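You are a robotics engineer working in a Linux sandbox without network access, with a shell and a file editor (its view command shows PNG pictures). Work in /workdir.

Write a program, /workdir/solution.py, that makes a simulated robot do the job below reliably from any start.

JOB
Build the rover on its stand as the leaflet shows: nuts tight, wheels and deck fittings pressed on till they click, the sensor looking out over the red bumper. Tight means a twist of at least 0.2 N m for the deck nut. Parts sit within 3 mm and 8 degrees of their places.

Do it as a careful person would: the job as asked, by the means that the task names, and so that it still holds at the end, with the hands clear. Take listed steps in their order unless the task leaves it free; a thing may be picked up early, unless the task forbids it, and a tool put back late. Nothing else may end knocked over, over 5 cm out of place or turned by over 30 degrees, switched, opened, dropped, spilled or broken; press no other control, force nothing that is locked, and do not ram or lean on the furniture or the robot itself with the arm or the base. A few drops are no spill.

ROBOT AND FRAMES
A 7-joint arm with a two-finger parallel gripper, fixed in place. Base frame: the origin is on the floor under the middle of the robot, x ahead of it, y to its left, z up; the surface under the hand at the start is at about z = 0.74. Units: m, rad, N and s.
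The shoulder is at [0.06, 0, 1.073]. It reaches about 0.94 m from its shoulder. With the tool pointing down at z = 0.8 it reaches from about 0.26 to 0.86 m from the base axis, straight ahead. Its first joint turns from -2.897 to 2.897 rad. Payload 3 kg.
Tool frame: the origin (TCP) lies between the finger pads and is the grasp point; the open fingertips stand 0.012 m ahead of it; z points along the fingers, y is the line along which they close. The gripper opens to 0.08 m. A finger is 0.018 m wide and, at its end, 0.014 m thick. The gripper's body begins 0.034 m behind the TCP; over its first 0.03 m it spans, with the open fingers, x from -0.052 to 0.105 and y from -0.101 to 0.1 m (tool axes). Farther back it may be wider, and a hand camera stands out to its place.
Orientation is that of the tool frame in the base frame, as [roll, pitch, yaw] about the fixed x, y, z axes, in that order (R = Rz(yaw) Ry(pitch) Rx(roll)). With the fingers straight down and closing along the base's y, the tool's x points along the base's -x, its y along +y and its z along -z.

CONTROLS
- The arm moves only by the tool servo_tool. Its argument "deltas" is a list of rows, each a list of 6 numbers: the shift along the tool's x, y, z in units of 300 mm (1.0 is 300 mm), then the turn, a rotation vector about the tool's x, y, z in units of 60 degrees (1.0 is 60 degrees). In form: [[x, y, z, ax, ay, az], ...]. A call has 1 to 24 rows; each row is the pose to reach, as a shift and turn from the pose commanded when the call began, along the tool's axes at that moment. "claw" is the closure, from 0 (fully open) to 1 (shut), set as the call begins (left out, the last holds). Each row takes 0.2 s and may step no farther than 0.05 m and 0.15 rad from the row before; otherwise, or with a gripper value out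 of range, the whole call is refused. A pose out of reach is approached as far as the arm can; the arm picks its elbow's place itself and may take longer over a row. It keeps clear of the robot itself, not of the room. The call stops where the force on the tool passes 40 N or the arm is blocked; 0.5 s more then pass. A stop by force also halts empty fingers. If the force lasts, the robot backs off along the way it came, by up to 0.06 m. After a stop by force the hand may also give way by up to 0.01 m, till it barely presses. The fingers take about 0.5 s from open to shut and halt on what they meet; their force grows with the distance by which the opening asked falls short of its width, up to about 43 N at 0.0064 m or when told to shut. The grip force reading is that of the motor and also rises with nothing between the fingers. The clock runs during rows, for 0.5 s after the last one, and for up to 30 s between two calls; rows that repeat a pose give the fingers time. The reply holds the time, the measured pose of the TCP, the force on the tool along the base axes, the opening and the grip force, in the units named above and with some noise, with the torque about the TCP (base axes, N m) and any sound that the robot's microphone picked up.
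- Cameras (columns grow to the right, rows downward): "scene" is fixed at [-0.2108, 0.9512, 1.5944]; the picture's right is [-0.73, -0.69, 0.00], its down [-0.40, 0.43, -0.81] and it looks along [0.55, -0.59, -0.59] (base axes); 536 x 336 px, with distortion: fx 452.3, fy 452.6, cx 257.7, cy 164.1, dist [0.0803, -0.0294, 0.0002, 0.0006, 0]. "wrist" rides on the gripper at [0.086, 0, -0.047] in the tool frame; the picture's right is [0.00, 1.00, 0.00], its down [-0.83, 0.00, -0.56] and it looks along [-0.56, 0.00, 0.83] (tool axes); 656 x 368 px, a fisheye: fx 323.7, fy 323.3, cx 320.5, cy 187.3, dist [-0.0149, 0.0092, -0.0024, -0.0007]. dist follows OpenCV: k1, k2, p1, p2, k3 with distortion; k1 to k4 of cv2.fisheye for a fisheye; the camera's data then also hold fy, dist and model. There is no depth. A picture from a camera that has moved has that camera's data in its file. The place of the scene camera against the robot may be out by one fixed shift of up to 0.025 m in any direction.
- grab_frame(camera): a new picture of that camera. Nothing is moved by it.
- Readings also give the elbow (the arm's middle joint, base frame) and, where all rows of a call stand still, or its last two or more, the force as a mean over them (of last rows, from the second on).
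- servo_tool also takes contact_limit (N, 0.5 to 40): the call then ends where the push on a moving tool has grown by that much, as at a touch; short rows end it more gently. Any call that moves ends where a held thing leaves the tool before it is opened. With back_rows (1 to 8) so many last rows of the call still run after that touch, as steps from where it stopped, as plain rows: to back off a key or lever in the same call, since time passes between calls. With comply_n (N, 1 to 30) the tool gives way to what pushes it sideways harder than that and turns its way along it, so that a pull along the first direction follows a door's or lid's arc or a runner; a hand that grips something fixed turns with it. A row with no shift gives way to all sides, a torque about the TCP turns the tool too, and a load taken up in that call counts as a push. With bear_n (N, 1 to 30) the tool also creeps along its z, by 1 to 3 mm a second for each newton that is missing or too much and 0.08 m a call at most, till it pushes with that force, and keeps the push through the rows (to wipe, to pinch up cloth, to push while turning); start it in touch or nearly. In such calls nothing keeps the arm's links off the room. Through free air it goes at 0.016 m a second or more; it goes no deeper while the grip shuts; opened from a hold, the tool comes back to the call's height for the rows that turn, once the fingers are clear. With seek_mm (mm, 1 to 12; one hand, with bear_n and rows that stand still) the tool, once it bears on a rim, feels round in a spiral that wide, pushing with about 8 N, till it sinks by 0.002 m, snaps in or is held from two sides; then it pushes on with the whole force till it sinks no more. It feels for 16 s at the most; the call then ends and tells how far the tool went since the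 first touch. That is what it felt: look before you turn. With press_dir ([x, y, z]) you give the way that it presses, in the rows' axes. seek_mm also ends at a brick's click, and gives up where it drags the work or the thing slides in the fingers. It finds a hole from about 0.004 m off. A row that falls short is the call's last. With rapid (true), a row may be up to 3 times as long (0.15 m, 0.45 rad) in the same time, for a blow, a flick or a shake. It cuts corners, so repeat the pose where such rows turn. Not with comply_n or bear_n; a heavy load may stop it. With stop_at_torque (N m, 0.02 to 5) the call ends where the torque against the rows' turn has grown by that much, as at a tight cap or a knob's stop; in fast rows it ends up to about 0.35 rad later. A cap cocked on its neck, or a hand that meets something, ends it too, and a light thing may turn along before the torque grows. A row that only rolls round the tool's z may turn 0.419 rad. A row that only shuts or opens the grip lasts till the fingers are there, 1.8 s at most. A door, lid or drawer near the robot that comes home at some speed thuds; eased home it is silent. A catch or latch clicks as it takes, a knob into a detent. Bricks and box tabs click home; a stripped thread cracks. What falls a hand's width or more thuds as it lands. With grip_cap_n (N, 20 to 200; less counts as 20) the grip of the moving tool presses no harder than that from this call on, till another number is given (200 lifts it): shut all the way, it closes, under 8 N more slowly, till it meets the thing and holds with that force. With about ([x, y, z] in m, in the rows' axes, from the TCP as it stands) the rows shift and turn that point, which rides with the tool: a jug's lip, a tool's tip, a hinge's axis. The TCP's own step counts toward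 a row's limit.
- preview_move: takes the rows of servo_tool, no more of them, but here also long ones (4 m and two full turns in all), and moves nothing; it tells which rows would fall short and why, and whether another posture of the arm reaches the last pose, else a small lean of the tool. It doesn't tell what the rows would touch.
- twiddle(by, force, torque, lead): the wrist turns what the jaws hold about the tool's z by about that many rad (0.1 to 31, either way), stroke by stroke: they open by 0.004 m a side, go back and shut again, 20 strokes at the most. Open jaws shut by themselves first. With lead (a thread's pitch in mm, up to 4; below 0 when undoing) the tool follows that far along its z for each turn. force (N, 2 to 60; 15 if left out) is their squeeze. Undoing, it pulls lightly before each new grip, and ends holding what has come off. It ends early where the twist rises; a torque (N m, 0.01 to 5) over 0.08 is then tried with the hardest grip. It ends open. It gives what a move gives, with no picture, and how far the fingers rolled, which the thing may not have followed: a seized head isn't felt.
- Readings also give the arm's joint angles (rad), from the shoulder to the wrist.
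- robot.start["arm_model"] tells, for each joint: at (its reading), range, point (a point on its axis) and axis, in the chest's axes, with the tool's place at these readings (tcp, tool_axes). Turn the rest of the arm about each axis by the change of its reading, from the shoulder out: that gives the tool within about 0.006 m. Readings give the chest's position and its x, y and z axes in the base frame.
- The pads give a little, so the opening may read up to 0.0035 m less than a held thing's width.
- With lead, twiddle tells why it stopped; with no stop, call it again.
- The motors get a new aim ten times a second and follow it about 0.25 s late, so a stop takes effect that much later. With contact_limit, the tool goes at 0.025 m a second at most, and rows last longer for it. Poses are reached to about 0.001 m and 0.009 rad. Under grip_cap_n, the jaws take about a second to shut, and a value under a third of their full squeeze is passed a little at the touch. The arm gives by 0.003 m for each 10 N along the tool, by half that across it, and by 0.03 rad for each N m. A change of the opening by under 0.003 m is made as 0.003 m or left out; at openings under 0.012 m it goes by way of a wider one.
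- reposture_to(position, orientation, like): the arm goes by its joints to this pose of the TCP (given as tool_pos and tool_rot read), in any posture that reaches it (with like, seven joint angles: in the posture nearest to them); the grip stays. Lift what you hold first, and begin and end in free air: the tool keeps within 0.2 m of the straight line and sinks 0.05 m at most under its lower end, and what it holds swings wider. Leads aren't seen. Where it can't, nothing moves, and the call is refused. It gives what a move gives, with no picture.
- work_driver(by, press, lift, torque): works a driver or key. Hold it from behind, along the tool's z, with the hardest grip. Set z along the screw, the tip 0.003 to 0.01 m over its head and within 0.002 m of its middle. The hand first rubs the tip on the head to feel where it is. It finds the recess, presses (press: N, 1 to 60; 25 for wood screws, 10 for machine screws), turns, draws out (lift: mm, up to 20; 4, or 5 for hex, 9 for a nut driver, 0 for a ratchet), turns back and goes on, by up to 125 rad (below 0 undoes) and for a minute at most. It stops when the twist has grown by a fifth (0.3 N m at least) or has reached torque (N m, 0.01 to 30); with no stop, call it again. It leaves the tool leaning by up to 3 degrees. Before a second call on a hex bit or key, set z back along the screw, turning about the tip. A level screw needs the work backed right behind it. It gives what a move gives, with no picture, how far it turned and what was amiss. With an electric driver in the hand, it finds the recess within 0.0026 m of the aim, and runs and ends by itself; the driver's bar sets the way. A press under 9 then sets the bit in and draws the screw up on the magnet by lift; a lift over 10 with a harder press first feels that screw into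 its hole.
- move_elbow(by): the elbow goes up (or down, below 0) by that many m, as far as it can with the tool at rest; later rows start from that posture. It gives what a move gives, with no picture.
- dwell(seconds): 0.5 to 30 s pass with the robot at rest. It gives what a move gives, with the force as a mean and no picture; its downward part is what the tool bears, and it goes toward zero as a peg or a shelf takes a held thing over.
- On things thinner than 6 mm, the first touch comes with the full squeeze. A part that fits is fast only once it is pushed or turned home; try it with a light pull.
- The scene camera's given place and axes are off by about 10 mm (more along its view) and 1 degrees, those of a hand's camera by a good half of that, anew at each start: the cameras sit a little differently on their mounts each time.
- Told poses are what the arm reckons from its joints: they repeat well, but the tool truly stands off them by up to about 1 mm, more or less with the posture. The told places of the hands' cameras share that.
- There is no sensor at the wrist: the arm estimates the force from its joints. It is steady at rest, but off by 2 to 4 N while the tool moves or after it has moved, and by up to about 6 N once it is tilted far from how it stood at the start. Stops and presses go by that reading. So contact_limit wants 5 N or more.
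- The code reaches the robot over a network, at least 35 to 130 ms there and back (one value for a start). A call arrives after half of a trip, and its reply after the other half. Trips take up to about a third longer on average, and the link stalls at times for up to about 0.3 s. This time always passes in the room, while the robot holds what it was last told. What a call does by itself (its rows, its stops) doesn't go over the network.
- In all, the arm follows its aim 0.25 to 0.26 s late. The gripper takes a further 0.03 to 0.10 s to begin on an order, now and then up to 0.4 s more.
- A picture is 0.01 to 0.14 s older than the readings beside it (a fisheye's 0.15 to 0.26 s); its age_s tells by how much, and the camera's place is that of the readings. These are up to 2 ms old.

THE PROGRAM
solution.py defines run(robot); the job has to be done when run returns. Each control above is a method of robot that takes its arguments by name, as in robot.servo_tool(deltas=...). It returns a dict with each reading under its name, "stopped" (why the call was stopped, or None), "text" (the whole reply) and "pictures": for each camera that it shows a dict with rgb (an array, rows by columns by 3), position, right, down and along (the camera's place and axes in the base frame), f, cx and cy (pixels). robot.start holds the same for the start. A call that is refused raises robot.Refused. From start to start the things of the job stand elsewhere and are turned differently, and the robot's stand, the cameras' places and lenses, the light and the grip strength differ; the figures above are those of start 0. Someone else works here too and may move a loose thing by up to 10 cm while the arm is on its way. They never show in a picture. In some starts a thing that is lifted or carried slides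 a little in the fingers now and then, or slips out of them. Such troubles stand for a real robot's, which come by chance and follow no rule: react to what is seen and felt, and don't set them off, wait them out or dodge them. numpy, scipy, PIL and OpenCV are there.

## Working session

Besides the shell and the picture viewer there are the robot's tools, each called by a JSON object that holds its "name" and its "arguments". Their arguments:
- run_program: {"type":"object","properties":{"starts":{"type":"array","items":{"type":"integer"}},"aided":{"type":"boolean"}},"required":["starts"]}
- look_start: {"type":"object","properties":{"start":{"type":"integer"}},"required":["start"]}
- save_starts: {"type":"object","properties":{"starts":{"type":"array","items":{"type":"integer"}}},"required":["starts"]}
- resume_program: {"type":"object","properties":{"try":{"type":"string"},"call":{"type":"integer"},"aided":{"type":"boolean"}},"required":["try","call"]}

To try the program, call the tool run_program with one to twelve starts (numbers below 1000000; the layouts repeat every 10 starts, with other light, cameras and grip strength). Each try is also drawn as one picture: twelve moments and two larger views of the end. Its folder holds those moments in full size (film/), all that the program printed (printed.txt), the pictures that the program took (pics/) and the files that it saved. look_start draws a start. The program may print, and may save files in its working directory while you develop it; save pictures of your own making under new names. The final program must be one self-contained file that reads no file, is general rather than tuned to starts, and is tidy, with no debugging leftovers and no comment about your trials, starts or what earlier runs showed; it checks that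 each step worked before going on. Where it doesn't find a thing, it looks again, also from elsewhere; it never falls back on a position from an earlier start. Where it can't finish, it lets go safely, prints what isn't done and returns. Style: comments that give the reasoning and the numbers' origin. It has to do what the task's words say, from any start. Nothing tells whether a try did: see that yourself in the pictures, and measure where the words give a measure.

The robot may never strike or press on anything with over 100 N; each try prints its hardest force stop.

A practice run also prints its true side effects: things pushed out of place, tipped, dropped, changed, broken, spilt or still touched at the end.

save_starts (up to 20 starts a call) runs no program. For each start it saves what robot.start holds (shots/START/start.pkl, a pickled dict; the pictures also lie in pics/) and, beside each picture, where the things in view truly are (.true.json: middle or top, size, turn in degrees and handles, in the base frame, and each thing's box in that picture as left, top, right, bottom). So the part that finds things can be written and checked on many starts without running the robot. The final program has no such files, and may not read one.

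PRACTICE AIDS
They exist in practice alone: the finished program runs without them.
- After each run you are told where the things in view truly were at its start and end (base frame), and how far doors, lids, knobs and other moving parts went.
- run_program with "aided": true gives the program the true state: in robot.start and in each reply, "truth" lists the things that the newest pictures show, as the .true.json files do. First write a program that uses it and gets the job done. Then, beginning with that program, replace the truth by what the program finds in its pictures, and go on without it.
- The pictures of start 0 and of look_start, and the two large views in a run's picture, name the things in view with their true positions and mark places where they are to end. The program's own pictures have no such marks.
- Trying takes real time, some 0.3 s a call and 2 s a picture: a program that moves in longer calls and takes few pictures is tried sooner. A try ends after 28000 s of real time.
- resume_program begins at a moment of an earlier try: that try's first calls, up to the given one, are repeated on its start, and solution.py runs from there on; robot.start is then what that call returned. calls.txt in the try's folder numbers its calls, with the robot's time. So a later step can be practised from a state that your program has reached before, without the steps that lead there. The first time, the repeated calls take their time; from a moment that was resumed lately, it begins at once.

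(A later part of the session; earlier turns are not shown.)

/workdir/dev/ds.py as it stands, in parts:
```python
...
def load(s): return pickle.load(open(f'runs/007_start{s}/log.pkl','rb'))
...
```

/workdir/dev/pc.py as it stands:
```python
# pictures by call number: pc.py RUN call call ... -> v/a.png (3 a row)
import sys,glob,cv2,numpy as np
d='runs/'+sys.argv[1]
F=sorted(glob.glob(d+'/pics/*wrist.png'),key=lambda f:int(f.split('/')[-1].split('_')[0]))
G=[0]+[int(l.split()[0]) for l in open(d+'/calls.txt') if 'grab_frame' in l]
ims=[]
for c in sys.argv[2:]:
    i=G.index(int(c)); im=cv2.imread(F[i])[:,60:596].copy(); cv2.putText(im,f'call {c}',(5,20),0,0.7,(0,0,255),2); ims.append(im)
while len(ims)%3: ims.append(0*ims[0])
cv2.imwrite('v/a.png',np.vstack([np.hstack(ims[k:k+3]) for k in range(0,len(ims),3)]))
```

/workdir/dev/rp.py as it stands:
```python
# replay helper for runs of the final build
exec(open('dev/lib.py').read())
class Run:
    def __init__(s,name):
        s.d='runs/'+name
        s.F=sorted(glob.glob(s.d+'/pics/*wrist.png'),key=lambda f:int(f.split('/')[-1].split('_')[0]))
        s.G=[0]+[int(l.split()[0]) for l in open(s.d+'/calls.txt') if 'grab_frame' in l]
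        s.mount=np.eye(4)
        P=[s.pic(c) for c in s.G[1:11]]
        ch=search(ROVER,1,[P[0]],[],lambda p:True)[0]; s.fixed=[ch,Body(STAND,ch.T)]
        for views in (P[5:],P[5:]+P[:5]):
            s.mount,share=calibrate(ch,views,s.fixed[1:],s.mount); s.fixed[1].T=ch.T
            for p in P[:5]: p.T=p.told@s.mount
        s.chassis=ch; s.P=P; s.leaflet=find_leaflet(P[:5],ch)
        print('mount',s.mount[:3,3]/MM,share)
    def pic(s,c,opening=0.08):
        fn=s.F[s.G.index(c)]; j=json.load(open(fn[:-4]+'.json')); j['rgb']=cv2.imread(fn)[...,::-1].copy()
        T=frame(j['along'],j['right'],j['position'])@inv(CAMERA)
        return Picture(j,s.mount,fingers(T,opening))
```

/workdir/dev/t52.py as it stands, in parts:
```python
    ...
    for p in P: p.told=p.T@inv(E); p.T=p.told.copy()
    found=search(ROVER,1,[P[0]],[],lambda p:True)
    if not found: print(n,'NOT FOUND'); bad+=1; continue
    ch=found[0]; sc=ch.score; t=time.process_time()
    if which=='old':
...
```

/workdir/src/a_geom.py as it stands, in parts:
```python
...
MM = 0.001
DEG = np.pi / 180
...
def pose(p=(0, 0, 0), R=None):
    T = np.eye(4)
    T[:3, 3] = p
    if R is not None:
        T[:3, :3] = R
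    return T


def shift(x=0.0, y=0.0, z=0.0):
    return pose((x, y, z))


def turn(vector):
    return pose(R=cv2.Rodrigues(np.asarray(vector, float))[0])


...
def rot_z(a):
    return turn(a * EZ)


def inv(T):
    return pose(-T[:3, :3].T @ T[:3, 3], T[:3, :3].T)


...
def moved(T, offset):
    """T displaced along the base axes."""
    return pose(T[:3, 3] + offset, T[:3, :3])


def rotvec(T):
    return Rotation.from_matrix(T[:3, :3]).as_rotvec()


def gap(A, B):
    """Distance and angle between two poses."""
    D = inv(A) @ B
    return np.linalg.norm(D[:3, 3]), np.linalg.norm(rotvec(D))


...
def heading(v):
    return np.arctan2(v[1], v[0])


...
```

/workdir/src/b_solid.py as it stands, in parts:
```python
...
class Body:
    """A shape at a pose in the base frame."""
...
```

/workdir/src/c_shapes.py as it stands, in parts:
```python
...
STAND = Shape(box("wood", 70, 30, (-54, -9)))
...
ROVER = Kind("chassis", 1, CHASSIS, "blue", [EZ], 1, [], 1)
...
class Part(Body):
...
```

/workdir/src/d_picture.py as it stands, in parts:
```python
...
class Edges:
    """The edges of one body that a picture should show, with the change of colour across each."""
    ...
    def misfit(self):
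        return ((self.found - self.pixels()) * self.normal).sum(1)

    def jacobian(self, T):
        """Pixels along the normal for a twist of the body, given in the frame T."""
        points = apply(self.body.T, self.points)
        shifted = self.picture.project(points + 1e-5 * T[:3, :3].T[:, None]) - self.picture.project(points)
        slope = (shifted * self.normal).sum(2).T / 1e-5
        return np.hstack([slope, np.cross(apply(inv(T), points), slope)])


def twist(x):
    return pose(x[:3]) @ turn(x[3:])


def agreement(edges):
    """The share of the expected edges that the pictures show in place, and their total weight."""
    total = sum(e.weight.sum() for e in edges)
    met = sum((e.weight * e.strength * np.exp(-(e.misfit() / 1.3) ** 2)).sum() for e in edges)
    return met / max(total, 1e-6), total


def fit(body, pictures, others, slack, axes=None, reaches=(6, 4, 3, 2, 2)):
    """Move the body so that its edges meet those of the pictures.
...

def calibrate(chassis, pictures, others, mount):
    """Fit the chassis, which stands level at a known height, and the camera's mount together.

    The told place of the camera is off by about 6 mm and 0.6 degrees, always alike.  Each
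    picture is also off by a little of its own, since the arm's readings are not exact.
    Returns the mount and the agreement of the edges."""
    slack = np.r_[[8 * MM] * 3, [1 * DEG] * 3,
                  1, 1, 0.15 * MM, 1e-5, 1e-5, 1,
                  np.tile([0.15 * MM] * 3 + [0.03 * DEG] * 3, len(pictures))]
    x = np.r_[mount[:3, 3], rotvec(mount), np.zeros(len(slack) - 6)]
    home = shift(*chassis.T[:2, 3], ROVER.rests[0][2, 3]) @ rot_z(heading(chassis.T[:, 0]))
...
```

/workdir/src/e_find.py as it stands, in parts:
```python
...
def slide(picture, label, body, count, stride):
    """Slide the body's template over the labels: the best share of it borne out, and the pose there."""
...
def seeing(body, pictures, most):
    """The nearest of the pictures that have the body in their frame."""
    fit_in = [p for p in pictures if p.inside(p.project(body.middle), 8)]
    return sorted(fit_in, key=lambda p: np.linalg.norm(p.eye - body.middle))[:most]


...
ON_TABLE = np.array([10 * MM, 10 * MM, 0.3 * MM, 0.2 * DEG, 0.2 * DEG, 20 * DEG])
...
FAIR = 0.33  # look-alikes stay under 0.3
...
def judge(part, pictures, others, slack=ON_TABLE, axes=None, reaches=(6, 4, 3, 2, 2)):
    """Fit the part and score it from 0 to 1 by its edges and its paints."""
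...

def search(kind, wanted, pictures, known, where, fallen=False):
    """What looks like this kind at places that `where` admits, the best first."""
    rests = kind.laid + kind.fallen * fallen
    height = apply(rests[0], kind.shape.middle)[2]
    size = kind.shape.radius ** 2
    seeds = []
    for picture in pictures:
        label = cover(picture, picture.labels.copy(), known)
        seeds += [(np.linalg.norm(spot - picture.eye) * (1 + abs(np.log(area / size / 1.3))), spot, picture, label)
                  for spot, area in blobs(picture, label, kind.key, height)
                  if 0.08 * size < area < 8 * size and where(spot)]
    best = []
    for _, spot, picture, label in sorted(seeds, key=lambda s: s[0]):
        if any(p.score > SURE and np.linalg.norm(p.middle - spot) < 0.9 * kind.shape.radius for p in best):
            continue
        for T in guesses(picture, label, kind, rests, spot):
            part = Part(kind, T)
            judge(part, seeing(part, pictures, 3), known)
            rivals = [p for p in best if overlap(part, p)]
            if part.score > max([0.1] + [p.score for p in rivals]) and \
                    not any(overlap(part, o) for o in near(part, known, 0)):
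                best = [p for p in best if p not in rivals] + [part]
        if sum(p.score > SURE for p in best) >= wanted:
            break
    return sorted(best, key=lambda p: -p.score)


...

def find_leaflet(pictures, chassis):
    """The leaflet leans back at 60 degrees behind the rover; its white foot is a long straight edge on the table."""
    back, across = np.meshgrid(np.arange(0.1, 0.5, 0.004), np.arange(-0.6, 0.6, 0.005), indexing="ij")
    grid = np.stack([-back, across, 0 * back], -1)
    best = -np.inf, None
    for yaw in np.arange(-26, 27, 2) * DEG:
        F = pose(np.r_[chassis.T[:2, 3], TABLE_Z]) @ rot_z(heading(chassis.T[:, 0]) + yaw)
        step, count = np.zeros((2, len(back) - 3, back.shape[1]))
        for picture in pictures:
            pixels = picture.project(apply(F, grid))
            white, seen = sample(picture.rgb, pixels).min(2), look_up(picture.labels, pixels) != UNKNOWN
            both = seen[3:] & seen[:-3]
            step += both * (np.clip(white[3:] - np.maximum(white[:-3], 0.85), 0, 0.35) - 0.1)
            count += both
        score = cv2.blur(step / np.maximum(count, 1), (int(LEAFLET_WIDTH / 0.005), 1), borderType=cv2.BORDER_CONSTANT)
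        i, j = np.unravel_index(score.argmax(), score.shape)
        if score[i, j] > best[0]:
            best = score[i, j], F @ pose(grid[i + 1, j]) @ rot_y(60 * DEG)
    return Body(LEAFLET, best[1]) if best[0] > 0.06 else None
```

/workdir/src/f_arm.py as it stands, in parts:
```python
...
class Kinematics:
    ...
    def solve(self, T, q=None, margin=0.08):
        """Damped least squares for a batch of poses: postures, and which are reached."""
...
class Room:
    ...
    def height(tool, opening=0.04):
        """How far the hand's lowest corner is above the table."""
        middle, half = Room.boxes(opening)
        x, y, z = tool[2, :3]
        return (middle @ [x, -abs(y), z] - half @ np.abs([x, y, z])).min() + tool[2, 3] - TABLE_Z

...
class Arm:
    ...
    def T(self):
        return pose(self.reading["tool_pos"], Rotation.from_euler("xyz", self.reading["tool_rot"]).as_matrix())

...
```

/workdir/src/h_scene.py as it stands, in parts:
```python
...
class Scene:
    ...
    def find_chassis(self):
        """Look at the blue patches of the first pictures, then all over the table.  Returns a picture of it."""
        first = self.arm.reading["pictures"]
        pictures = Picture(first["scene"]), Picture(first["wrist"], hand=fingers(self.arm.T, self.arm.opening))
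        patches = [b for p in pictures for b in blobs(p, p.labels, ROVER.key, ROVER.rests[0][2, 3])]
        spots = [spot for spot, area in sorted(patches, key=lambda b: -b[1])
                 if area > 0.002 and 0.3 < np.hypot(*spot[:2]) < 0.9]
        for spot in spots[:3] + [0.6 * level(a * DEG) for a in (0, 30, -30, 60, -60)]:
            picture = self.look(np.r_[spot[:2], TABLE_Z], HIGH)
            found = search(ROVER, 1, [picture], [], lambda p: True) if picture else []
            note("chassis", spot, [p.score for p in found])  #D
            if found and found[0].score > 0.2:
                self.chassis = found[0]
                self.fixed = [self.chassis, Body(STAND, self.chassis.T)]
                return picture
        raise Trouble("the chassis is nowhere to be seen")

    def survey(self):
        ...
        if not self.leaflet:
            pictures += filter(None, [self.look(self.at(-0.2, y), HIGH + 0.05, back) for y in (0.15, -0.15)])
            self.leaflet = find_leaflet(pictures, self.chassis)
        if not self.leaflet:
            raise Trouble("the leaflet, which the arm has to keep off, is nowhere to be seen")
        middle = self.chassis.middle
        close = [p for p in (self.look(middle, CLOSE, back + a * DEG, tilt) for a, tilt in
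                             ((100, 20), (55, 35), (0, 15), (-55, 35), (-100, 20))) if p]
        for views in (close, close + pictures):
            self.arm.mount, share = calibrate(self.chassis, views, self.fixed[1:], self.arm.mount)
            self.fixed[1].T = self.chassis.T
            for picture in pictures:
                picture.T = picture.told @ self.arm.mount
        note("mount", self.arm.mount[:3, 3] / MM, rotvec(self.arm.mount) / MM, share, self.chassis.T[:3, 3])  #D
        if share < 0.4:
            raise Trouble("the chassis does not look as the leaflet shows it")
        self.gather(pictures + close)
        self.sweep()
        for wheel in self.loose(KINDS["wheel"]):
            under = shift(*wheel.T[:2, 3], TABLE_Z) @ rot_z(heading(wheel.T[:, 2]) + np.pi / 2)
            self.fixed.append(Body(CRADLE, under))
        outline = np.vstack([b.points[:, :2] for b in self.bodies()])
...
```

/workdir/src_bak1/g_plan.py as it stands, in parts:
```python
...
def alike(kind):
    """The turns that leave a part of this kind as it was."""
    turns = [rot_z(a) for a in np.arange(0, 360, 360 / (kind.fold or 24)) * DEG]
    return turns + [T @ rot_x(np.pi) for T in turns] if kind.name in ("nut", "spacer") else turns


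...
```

```bash
cd /workdir && python3 - <<'EOF'
import re
s=open('src/e_find.py').read()
s=s.replace('''def search(kind, wanted, pictures, known, where, fallen=False):''','''def search(kind, wanted, pictures, known, where, fallen=False, slack=ON_TABLE):''')
s=s.replace('''            judge(part, seeing(part, pictures, 3), known)
''','''            judge(part, seeing(part, pictures, 3), known, slack)
''')
open('src/e_find.py','w').write(s)
EOF
cat > dev/t53.py <<'EOF'
exec(open('dev/rp.py').read())
import os
names=sorted(os.path.basename(d) for d in glob.glob('runs/02[12]_start*'))
D=pickle.load(open('v/cal.pkl','rb')); rng=np.random.default_rng(int(sys.argv[1]))
UNTRUE=np.r_[[10*MM]*3,1*DEG,1*DEG,20*DEG]
for n in names:
    R=Run.__new__(Run); R.d='runs/'+n
    R.F=sorted(glob.glob(R.d+'/pics/*wrist.png'),key=lambda f:int(f.split('/')[-1].split('_')[0]))
    R.G=[0]+[int(l.split()[0]) for l in open(R.d+'/calls.txt') if 'grab_frame' in l]; R.mount=D[n][0]
    out=[]
    for k in range(3):
        p=R.pic(R.G[1])
        E=twist(rng.normal(size=6)*np.r_[4.5*MM,4.5*MM,8*MM,0.01,0.008,0.006]*1.5)
        p.told=p.T@inv(E); p.T=p.told.copy()
        o='dz %3.0f:'%(E[2,3]/MM)
        for sl in (ON_TABLE,UNTRUE):
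            fd=search(ROVER,1,[p],[],lambda p:True,slack=sl)
            o+=' %.2f/%3.0f'%(fd[0].score,gap(fd[0].T,D[n][1])[1]/DEG) if fd else ' none    '
        out.append(o)
    print(n,' | '.join(out),flush=True)
EOF
export OMP_NUM_THREADS=1; (python3 dev/t53.py 1 > v/c1.txt &); python3 dev/t53.py 2; sleep 3; cat v/c1.txt
```

```text
021_start2040 dz  -5: 0.42/  0 0.66/  2 | dz   3: 0.68/  0 0.67/  1 | dz   5: 0.48/  0 0.67/  1
021_start2151 dz  10: 0.35/  0 0.65/  0 | dz  25: 0.27/  0 0.67/  2 | dz  13: 0.33/  0 0.65/  0
021_start2262 dz -14: 0.21/  1 0.66/  1 | dz  -7: 0.63/  1 0.66/  1 | dz  12: 0.48/  1 0.67/  1
021_start2373 dz  28: 0.17/  0 0.67/  0 | dz  -2: 0.65/  1 0.68/  1 | dz  14: 0.28/  0 0.71/  1
021_start2484 dz  -1: 0.63/  1 0.70/  2 | dz  -3: 0.56/  0 0.70/  1 | dz -11: 0.33/  1 0.70/  1
021_start2595 dz   2: 0.70/  0 0.73/  1 | dz  -8: 0.47/  0 0.72/  1 | dz   8: 0.37/  0 0.72/  2
021_start2606 dz  12: 0.34/  1 0.70/  1 | dz -12: 0.46/  0 0.64/  1 | dz  -2: 0.63/  0 0.67/  1
021_start2717 dz -16: 0.19/  0 0.65/  1 | dz   7: 0.48/  1 0.65/  1 | dz -10: 0.41/  1 0.65/  0
021_start2828 dz -11: 0.40/  2 0.73/  1 | dz -11: 0.27/  1 0.72/  1 | dz   8: 0.53/  0 0.74/  1
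021_start2939 dz   9: 0.33/  1 0.77/  1 | dz -12: 0.25/  0 0.77/  0 | dz -24: none     0.74/  1
022_start31000 dz -11: 0.43/  1 0.72/  1 | dz   7: 0.70/  0 0.73/  2 | dz   7: 0.37/  1 0.72/  1
022_start31111 dz   6: 0.44/  1 0.75/  1 | dz -21: 0.17/  1 0.75/  2 | dz  -3: 0.75/  0 0.74/  0
022_start31222 dz  16: 0.34/  0 0.66/  1 | dz   8: 0.30/  1 0.66/  1 | dz  -6: 0.54/  0 0.65/  2
022_start31333 dz -27: 0.14/  0 0.13/  1 | dz   1: 0.68/  1 0.69/  1 | dz  -4: 0.69/  0 0.70/  0
022_start31444 dz  -9: 0.28/  0 0.65/  1 | dz  -1: 0.58/  1 0.66/  1 | dz  -6: 0.46/  0 0.66/  1
022_start31555 dz   1: 0.51/  0 0.64/  1 | dz  17: 0.24/  0 0.65/  1 | dz  -9: 0.56/  0 0.65/  1
022_start31666 dz   4: 0.32/  1 0.63/  2 | dz -14: none     0.65/  2 | dz   6: 0.63/  0 0.63/  1
022_start31777 dz -12: 0.44/  1 0.66/  1 | dz  -5: 0.21/  1 0.67/  2 | dz -20: 0.15/  0 0.67/  1
022_start31888 dz  14: 0.23/  0 0.66/  1 | dz  -6: 0.65/  0 0.65/  0 | dz   9: 0.32/  0 0.64/  1
022_start31999 dz  14: 0.28/  0 0.72/  1 | dz  -5: 0.51/  1 0.72/  1 | dz  12: 0.44/  1 0.72/  1
022_start32121 dz   1: 0.63/  1 0.62/  1 | dz -24: 0.12/  0 0.64/  2 | dz  -1: 0.60/  0 0.63/  1
022_start32343 dz  -2: 0.71/  1 0.69/  1 | dz  21: 0.27/  0 0.70/  0 | dz  21: 0.28/  0 0.70/  0
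021_start2040 dz   4: 0.67/  0 0.66/  1 | dz   4: 0.61/  0 0.65/  0 | dz  -6: 0.59/  0 0.67/  0
021_start2151 dz   0: 0.65/  0 0.65/  1 | dz  -2: 0.65/  0 0.65/  1 | dz  -5: 0.64/  0 0.66/  1
021_start2262 dz   2: 0.55/  0 0.66/  0 | dz  -1: 0.66/  0 0.66/  0 | dz   4: 0.64/  0 0.66/  1
021_start2373 dz  11: 0.32/  0 0.67/  1 | dz -12: 0.21/  1 0.67/  1 | dz -20: 0.11/  3 0.68/  1
021_start2484 dz   3: 0.61/  1 0.70/  1 | dz   9: 0.39/  0 0.70/  1 | dz  -8: 0.37/  0 0.70/  0
021_start2595 dz  -1: 0.71/  1 0.72/  1 | dz -17: 0.21/  0 0.73/  1 | dz  15: 0.31/  0 0.72/  1
021_start2606 dz  -8: 0.41/  0 0.68/  1 | dz  -9: 0.41/  1 0.68/  1 | dz -30: 0.16/  0 0.67/  1
021_start2717 dz -10: 0.18/  1 0.65/  1 | dz  -2: 0.52/  0 0.67/  1 | dz -13: 0.40/  1 0.65/  1
021_start2828 dz  -3: 0.73/  1 0.72/  1 | dz -13: 0.25/  1 0.72/  1 | dz -26: none     0.71/  0
021_start2939 dz   8: 0.39/  0 0.76/  1 | dz  -1: 0.73/  0 0.77/  0 | dz  -7: 0.27/  1 0.77/  1
022_start31000 dz -11: 0.54/  1 0.72/  2 | dz -19: 0.18/  1 0.72/  1 | dz   1: 0.73/  0 0.72/  1
022_start31111 dz  22: 0.23/  0 0.71/  1 | dz -15: 0.37/  0 0.74/  1 | dz  -3: 0.66/  1 0.77/  1
022_start31222 dz  -4: 0.63/  0 0.66/  0 | dz  -8: 0.36/  1 0.67/  1 | dz   4: 0.47/  1 0.66/  1
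022_start31333 dz -17: 0.20/  1 0.70/  1 | dz   2: 0.60/  1 0.67/  2 | dz  -4: 0.55/  0 0.69/  0
022_start31444 dz   8: 0.45/  0 0.66/  1 | dz -10: 0.37/  1 0.66/  1 | dz   0: 0.67/  1 0.66/  1
022_start31555 dz -29: 0.13/  1 0.63/  2 | dz -21: 0.16/  0 0.65/  1 | dz -11: 0.29/  0 0.65/  0
022_start31666 dz -11: 0.42/  0 0.64/  1 | dz  -9: 0.37/  1 0.64/  1 | dz  -6: 0.37/  0 0.63/  1
022_start31777 dz   4: 0.52/  1 0.69/  1 | dz  -4: 0.59/  0 0.67/  1 | dz  -1: 0.52/  0 0.67/  1
022_start31888 dz -11: 0.38/  1 0.65/  1 | dz   6: 0.65/  0 0.66/  1 | dz -27: 0.12/  0 0.51/  1
022_start31999 dz   2: 0.57/  1 0.71/  1 | dz  -0: 0.39/  1 0.72/  1 | dz  10: 0.50/  0 0.72/  1
022_start32121 dz  -9: 0.33/  0 0.62/  1 | dz   5: 0.37/  1 0.60/  1 | dz -16: 0.17/  0 0.62/  1
022_start32343 dz   1: 0.62/  1 0.69/  1 | dz  -1: 0.69/  1 0.69/  1 | dz  -1: 0.67/  1 0.69/  1
```

```bash
cd /workdir && python3 - <<'EOF'
s=open('src/e_find.py').read()
s=s.replace('''def search(kind, wanted, pictures, known, where, fallen=False, slack=ON_TABLE):''','''def search(kind, wanted, pictures, known, where, fallen=False, **play):''')
s=s.replace('''            judge(part, seeing(part, pictures, 3), known, slack)
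''','''            judge(part, seeing(part, pictures, 3), known, **play)
''')
open('src/e_find.py','w').write(s)
s=open('dev/t52.py').read()
s=s.replace('''    found=search(ROVER,1,[P[0]],[],lambda p:True)
''','''    found=search(ROVER,1,[P[0]],[],lambda p:True,slack=np.r_[[10*MM]*3,1*DEG,1*DEG,20*DEG],reaches=(9,9,6,6,4,3,2,2))
''')
s=s.replace('''    ch=found[0]; sc''','''    ch=found[0]; ch.T=shift(*ch.T[:2, 3], ROVER.rests[0][2, 3]) @ rot_z(heading(ch.T[:, 0])); sc''')
open('dev/t52.py','w').write(s)
EOF
export OMP_NUM_THREADS=1; (python3 dev/t52.py 2 new 5 > v/c1.txt &); python3 dev/t52.py 2.5 new 6; sleep 5; cat v/c1.txt
```

```text
021_start2040 score 0.13 share 0.89 err 0.02 t 3.6  [ 11.848  19.986 -51.066] [-3.449 20.274 20.282]
021_start2151 score 0.64 share 0.89 err 0.00 t 3.4  [ 7.355 16.843  5.799] [ 13.782   3.575 -16.108]
021_start2262 score 0.65 share 0.90 err 0.01 t 3.6  [ -9.525   4.27  -11.604] [31.789 25.848 26.982]
021_start2373 score 0.67 share 0.87 err 0.01 t 3.7  [ -0.293  15.567 -18.117] [-20.408   1.626   4.221]
021_start2484 score 0.70 share 0.87 err 0.01 t 3.8  [-17.989 -19.471   7.102] [-21.555  24.167   5.918]
021_start2595 score 0.71 share 0.89 err 0.00 t 3.6  [ 3.456  2.345 17.91 ] [-3.826 21.713 -7.889]
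021_start2606 score 0.68 share 0.89 err 0.01 t 3.4  [-2.531 -7.656 11.953] [  0.897 -17.245  30.028]
021_start2717 score 0.65 share 0.88 err 0.00 t 3.5  [-4.092 -1.308  7.883] [43.691 -2.968 10.548]
021_start2828 score 0.73 share 0.89 err 0.01 t 3.4  [  1.111 -16.468  15.84 ] [25.516 -4.8   -0.232]
021_start2939 score 0.73 share 0.89 err 0.00 t 3.4  [-16.89  -17.133  -7.83 ] [15.648 -9.391  4.38 ]
022_start31000 score 0.72 share 0.90 err 0.00 t 3.4  [10.887  1.077 11.489] [ 36.197 -24.921  11.161]
022_start31111 score 0.76 share 0.91 err 0.00 t 3.2  [-21.203   4.856   4.06 ] [-13.583 -21.546  -0.927]
022_start31222 score 0.67 share 0.88 err 0.00 t 3.4  [ -4.615   1.098 -18.156] [ 13.638 -20.717  -4.564]
022_start31333 score 0.36 share 0.75 err 0.03 t 3.4 BAD [ -4.41   14.264 -29.914] [-10.351  23.649  -9.875]
022_start31444 score 0.66 share 0.89 err 0.00 t 3.3  [-13.944   3.182  -5.801] [ 20.869 -18.408   2.864]
022_start31555 score 0.64 share 0.86 err 0.01 t 3.2  [  7.494  11.652 -22.123] [ 35.595 -18.014 -22.688]
022_start31666 score 0.64 share 0.88 err 0.00 t 3.2  [-10.739   1.742  -6.436] [11.011  9.912  4.772]
022_start31777 score 0.70 share 0.63 err 3.57 t 3.3 BAD [ -2.863  20.408 -44.321] [-43.359 -10.138 -18.828]
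022_start31888 score 0.64 share 0.88 err 0.00 t 3.3  [-28.754  -8.945 -14.985] [-61.214  17.174  19.487]
022_start31999 score 0.72 share 0.90 err 0.01 t 3.6  [13.886 -5.719  2.952] [-28.02    4.129 -10.113]
022_start32121 score 0.60 share 0.84 err 0.01 t 3.2  [ 4.611 -3.858 20.675] [ 20.665  24.779 -24.079]
022_start32343 score 0.69 share 0.91 err 0.01 t 3.3  [-20.471   4.553 -11.543] [9.946 5.978 2.703]
bad 2 of 22
021_start2040 score 0.66 share 0.89 err 0.00 t 3.4  [ -7.217 -11.919  -3.974] [ 8.409 18.177  1.316]
021_start2151 score 0.66 share 0.89 err 0.00 t 4.2  [-4.974 -7.063 11.98 ] [ 32.696   4.364 -14.8  ]
021_start2262 score 0.67 share 0.90 err 0.00 t 4.1  [-8.624 14.4    3.246] [-34.643  -1.339 -13.959]
021_start2373 score 0.67 share 0.87 err 0.01 t 3.6  [ -5.664  -4.392 -11.413] [11.068 -1.009 -7.073]
021_start2484 score 0.70 share 0.87 err 0.01 t 3.5  [  3.687   7.469 -26.288] [ -5.135 -15.692  -2.078]
021_start2595 score 0.72 share 0.89 err 0.00 t 3.5  [-11.605   0.186  -0.606] [ -6.087 -16.767  -4.754]
021_start2606 score 0.68 share 0.89 err 0.01 t 3.5  [ -9.822 -12.197   3.597] [-22.187  18.725   8.599]
021_start2717 score 0.65 share 0.88 err 0.01 t 3.6  [-17.98    2.449 -17.627] [  0.661   0.698 -23.861]
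021_start2828 score 0.72 share 0.89 err 0.01 t 3.5  [-2.101 -2.302 15.392] [-23.629  11.809 -13.188]
021_start2939 score 0.76 share 0.89 err 0.01 t 3.4  [-2.982 -7.564 23.18 ] [11.364 38.908  7.703]
022_start31000 score 0.72 share 0.90 err 0.00 t 3.3  [ 7.605  7.566 -9.706] [-1.401 21.606 -4.759]
022_start31111 score 0.77 share 0.91 err 0.00 t 3.2  [ 1.699 -0.191  9.747] [-7.298 -2.438  2.909]
022_start31222 score 0.66 share 0.88 err 0.01 t 3.4  [ 0.927 -7.785 14.333] [-25.97  -19.218 -15.39 ]
022_start31333 score 0.69 share 0.88 err 0.00 t 3.3  [  8.703  -3.245 -15.537] [-22.72    6.738 -12.658]
022_start31444 score 0.66 share 0.89 err 0.01 t 3.3  [-11.449   5.526 -19.147] [-6.449 -0.108 -5.344]
022_start31555 score 0.63 share 0.86 err 0.00 t 3.3  [-0.487 12.049 -8.27 ] [-25.186 -29.388  -2.457]
022_start31666 score 0.65 share 0.88 err 0.00 t 3.3  [-3.17   2.386 -7.428] [ -9.573 -11.541  -6.237]
022_start31777 score 0.67 share 0.90 err 0.00 t 3.3  [ 1.442 -3.423  1.607] [ 38.024   7.666 -18.913]
022_start31888 score 0.64 share 0.88 err 0.00 t 3.3  [ 15.602   3.13  -15.063] [18.141  0.282 -7.383]
022_start31999 score 0.71 share 0.90 err 0.00 t 3.6  [-5.702 -8.941  0.77 ] [21.376 -5.201  5.05 ]
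022_start32121 score 0.62 share 0.84 err 0.00 t 3.2  [ 16.881 -10.931   4.12 ] [ -6.129 -16.948 -12.31 ]
022_start32343 score 0.71 share 0.91 err 0.00 t 3.3  [-0.138  3.905 -8.505] [ 1.088 11.555  3.559]
bad 0 of 22
```

```bash
cd /workdir && cp -r src src_bak6 && python3 - <<'EOF'
s=open('src/d_picture.py').read()
i=s.index('\n\ndef calibrate(')
s=s[:i]
open('src/d_picture.py','w').write(s)

s=open('src/e_find.py').read()
new='''# Till its mount is trued up, the camera may be off in any direction.
UNTRUE = {"slack": np.r_[[10 * MM] * 3, 1.5 * DEG, 1.5 * DEG, 20 * DEG], "reaches": (9, 9, 6, 6, 4, 3, 2, 2)}


def levelled(T):
    """The chassis stands level, at a known height."""
    return shift(*T[:2, 3], ROVER.rests[0][2, 3]) @ rot_z(heading(T[:, 0]))


def sighting(chassis, picture):
    """The chassis' edges, found wherever this one picture shows them.

    Its walls lie only 3 mm apart, so a search from where they are expected could take one for the other."""
    seen = Part(ROVER, chassis.T)
    for count, stride in ((20, 1.2), (32, 0.4)):
        seen.T = slide(picture, picture.labels, seen, count, stride)[1]
    share, _ = fit(seen, [picture], [], **UNTRUE)
    edges = Edges(picture, seen, [])
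    if len(edges.points):
        edges.search(2)
        edges.body, edges.weight = chassis, edges.weight * share ** 4  # a poor match hardly counts
    return edges


def calibrate(chassis, pictures, mount):
    """Fit the chassis and the camera's mount together.  Returns the mount and the agreement of the edges.

    The told place of the camera is off by about 6 mm and 0.6 degrees, always alike.  Each
    picture is also off by a little of its own, since the arm's readings are not exact."""
    slack = np.r_[[8 * MM] * 3, [1 * DEG] * 3,
                  1, 1, 0.15 * MM, 1e-5, 1e-5, 1,
                  np.tile([0.15 * MM] * 3 + [0.03 * DEG] * 3, len(pictures))]
    x = np.r_[mount[:3, 3], rotvec(mount), np.zeros(len(slack) - 6)]
    home = levelled(chassis.T)
    edges = [(j, e) for j, p in enumerate(pictures) if len((e := sighting(chassis, p)).points)]
    for reach in (100, 20, 6, 5, 3, 2, 2):
        if reach < 6:  # now the sightings agree, and the edges are sought again where they are expected
            stand = [Body(STAND, chassis.T)]
            edges = [(j, e) for j, p in enumerate(pictures) if len((e := Edges(p, chassis, stand)).points)]
            for _, e in edges:
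                e.search(reach)
        for _ in range(3):
            H = np.diag(1 / slack ** 2)
            g = -H @ x
            for j, e in edges:
                r, camera = e.misfit(), -e.jacobian(e.picture.T)
                J = np.hstack([camera, e.jacobian(pose(chassis.T[:3, 3])), camera])
                k = np.r_[0:12, 12 + 6 * j:18 + 6 * j]
                w = e.weight * e.strength / (1 + (r / (0.3 * reach)) ** 2) ** 2
                H[np.ix_(k, k)] += J.T @ (w[:, None] * J)
                g[k] += J.T @ (w * r)
            x = x + np.linalg.solve(H, g)
            chassis.T = moved(home @ turn(x[9:12]), x[6:9])
            for picture, d in zip(pictures, x[12:].reshape(-1, 6)):
                picture.T = picture.told @ twist(x[:6]) @ twist(d)
    return twist(x[:6]), agreement([e for _, e in edges])[0]


def find_leaflet('''
s=s.replace('def find_leaflet(',new)
open('src/e_find.py','w').write(s)

s=open('src/h_scene.py').read()
s=s.replace('''            found = search(ROVER, 1, [picture], [], lambda p: True) if picture else []''','''            found = search(ROVER, 1, [picture], [], lambda p: True, **UNTRUE) if picture else []''')
s=s.replace('''            if found and found[0].score > 0.2:
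                self.chassis = found[0]
''','''            if found and found[0].score > FAIR:
                self.chassis = Part(ROVER, levelled(found[0].T))
''')
s=s.replace('''        for views in (close, close + pictures):
            self.arm.mount, share = calibrate(self.chassis, views, self.fixed[1:], self.arm.mount)
            self.fixed[1].T = self.chassis.T
            for picture in pictures:
                picture.T = picture.told @ self.arm.mount
''','''        for _ in range(2):  # the second time, each picture starts close to the truth
            self.arm.mount, share = calibrate(self.chassis, close + pictures, self.arm.mount)
        self.fixed[1].T = self.chassis.T
        for picture in pictures:
            picture.T = picture.told @ self.arm.mount
        self.leaflet = find_leaflet(pictures, self.chassis) or self.leaflet
''')
open('src/h_scene.py','w').write(s)
EOF
grep -n "calibrate\|\.failed" src/*.py dev/sim.py dev/dry.py | cut -c1-170
cut -c1-120 runs/022_start31888/calls.txt | sed -n 20,260p | awk '{printf "%s %s %s | ", $1,$2,substr($NF,1,4)} NR%8==0{print ""}'
```

```text
src/c_shapes.py:138:        self.failed = []  # the tool's poses in which taking it went wrong
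src/e_find.py:364:def calibrate(chassis, pictures, mount):
src/g_plan.py:95:        self.arm, self.kind, self.failed, self.chassis, self.spots = arm, part.kind, part.failed, chassis, spots
src/g_plan.py:162:        queue = sorted((g.cost + 4 * sum(gap(T @ g.hold, tool)[1] < 0.3 for tool in self.failed), i, 0)
src/h_scene.py:86:            self.arm.mount, share = calibrate(self.chassis, close + pictures, self.arm.mount)
src/h_scene.py:199:                if not part.vouched and (part.weight > GLIMPSE or part.failed):  # else it is merely hidden
src/i_job.py:20:        part.failed.append(before @ grasp.hold)  # till it has worked
src/i_job.py:27:            part.failed.pop()
src/i_job.py:47:        part.failed.pop()
20 32.4 grab | 21 65.4 serv | 22 66.1 grab | 23 69.1 serv | 24 69.9 grab | 25 71.9 serv | 26 72.7 grab | 27 76.7 serv | 
28 77.5 grab | 29 79.1 serv | 30 79.8 grab | 31 82.4 serv | 32 83.2 grab | 33 86.1 serv | 34 86.8 grab | 35 91.4 serv | 
36 92.2 grab | 37 96.6 serv | 38 97.3 grab | 39 100.9 serv | 40 101.7 grab | 41 112.5 serv | 42 113.3 grab | 43 116.8 serv | 
44 118.2 serv | 45 119.8 serv | 46 123.0 serv | 47 124.7 serv | 48 126.8 serv | 49 127.5 serv | 50 128.9 serv | 51 130.2 serv | 
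52 134.1 serv | 53 134.8 grab | 54 138.3 serv | 55 139.2 serv | 56 140.8 serv | 57 143.8 serv | 58 144.6 grab | 59 145.6 serv | 
60 147.7 serv | 61 149.0 serv | 62 150.3 serv | 63 151.1 grab | 64 155.8 serv | 65 156.6 grab | 66 160.6 serv | 67 161.4 grab | 
68 163.8 serv | 69 164.6 grab | 70 168.6 serv | 71 169.4 grab | 72 183.1 serv | 73 183.9 grab | 74 186.0 serv | 75 186.8 grab | 
76 191.9 serv | 77 192.7 grab | 78 196.2 serv | 79 197.6 serv | 80 199.2 serv | 81 205.0 serv | 82 206.5 serv | 83 207.3 grab | 
84 208.2 serv | 85 210.5 serv | 86 211.6 serv | 87 212.4 serv | 88 213.7 serv | 89 215.2 serv | 90 216.0 grab | 91 219.2 serv | 
92 219.9 grab | 93 223.4 serv | 94 224.4 serv | 95 225.9 serv | 96 232.0 serv | 97 232.7 grab | 98 233.8 serv | 99 235.7 serv | 
100 236.9 serv | 101 244.9 serv | 102 245.9 serv | 103 246.7 serv | 104 252.6 serv | 105 254.7 serv | 106 256.1 serv | 107 256.8 serv | 
108 257.8 serv | 109 259.2 serv | 110 263.7 serv | 111 264.5 grab | 112 266.8 serv | 113 267.5 grab | 114 271.6 serv | 115 272.4 grab | 
116 277.7 serv | 117 279.9 serv | 118 280.6 grab | 119 283.9 serv | 120 284.9 serv | 121 286.6 serv | 122 291.4 serv | 123 292.2 serv | 
124 293.1 serv | 125 294.5 serv | 126 295.9 serv | 127 296.7 grab | 128 299.2 serv | 129 299.9 grab | 130 304.0 serv | 131 304.8 grab | 
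132 312.0 serv | 133 312.8 grab | 134 316.0 serv | 135 317.2 serv | 136 318.7 serv | 137 323.0 serv | 138 323.8 grab | 139 324.8 serv | 
140 326.8 serv | 141 328.0 serv | 142 328.8 serv | 143 329.7 serv | 144 331.2 serv | 145 331.9 grab | 146 336.8 serv | 147 337.6 serv | 
148 338.3 grab | 149 341.8 serv | 150 342.7 serv | 151 344.4 serv | 152 351.0 serv | 153 351.9 serv | 154 352.7 grab | 155 353.7 serv | 
156 356.1 serv | 157 357.4 serv | 158 358.8 serv | 159 359.5 grab | 160 365.3 serv | 161 366.0 grab | 162 367.3 serv | 163 368.1 grab | 
164 369.7 serv | 165 370.4 grab | 166 381.1 serv | 167 381.8 grab | 168 384.7 serv | 169 385.5 grab | 170 388.0 serv | 171 388.8 grab | 
172 390.9 serv | 173 391.7 grab | 174 394.3 serv | 175 395.1 grab | 176 397.3 serv | 177 398.1 grab | 178 400.9 serv | 179 401.6 grab | 
180 403.8 serv | 181 404.6 grab | 182 407.9 serv | 183 408.7 grab | 184 410.7 serv | 185 411.4 grab | 186 419.9 serv | 187 420.9 grab | 
188 422.6 serv | 189 423.6 serv | 190 425.5 serv | 191 427.8 serv | 192 429.4 serv | 193 431.2 serv | 194 432.0 serv | 195 432.7 serv | 
196 434.1 serv | 197 436.4 serv | 198 437.1 grab | 199 438.8 serv | 200 439.5 grab | 201 442.0 serv | 202 442.8 grab | 203 446.8 serv | 
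204 447.5 grab | 205 452.6 serv | 206 453.3 grab | 207 456.9 serv | 208 457.8 serv | 209 459.4 serv | 210 464.9 serv | 211 465.6 grab | 
212 466.8 serv | 213 468.8 serv | 214 470.0 serv | 215 480.3 serv | 216 481.3 serv | 217 482.6 serv | 218 483.4 grab | 219 488.4 serv | 
220 490.1 serv | 221 490.9 grab | 222 493.2 serv | 223 493.9 grab | 224 498.3 serv | 225 499.0 grab | 226 504.0 serv | 227 504.8 grab | 
228 508.0 serv | 229 509.0 serv | 230 510.5 serv | 231 515.2 serv | 232 516.0 grab | 233 517.1 serv | 234 521.7 serv | 235 522.6 serv | 
236 524.0 serv | 237 524.7 grab | 238 531.7 serv | 239 533.0 serv | 240 533.8 grab | 241 538.7 serv | 242 540.2 serv | 243 541.0 grab | 
244 543.3 serv | 245 544.1 grab | 246 548.4 serv | 247 549.1 grab | 248 555.4 serv | 249 556.1 grab | 250 565.6 serv | 251 568.5 serv | 
252 569.3 grab | 253 574.2 serv | 254 575.6 serv | 255 576.3 grab | 256 578.8 serv | 257 579.6 grab | 258 583.7 serv | 259 584.5 grab | 
260 591.3 serv | 
```

```bash
cd /workdir && python3 dev/pc.py 022_start31888 83 90 138 145 154 159 161 211 218
```

```text
(no output)
```

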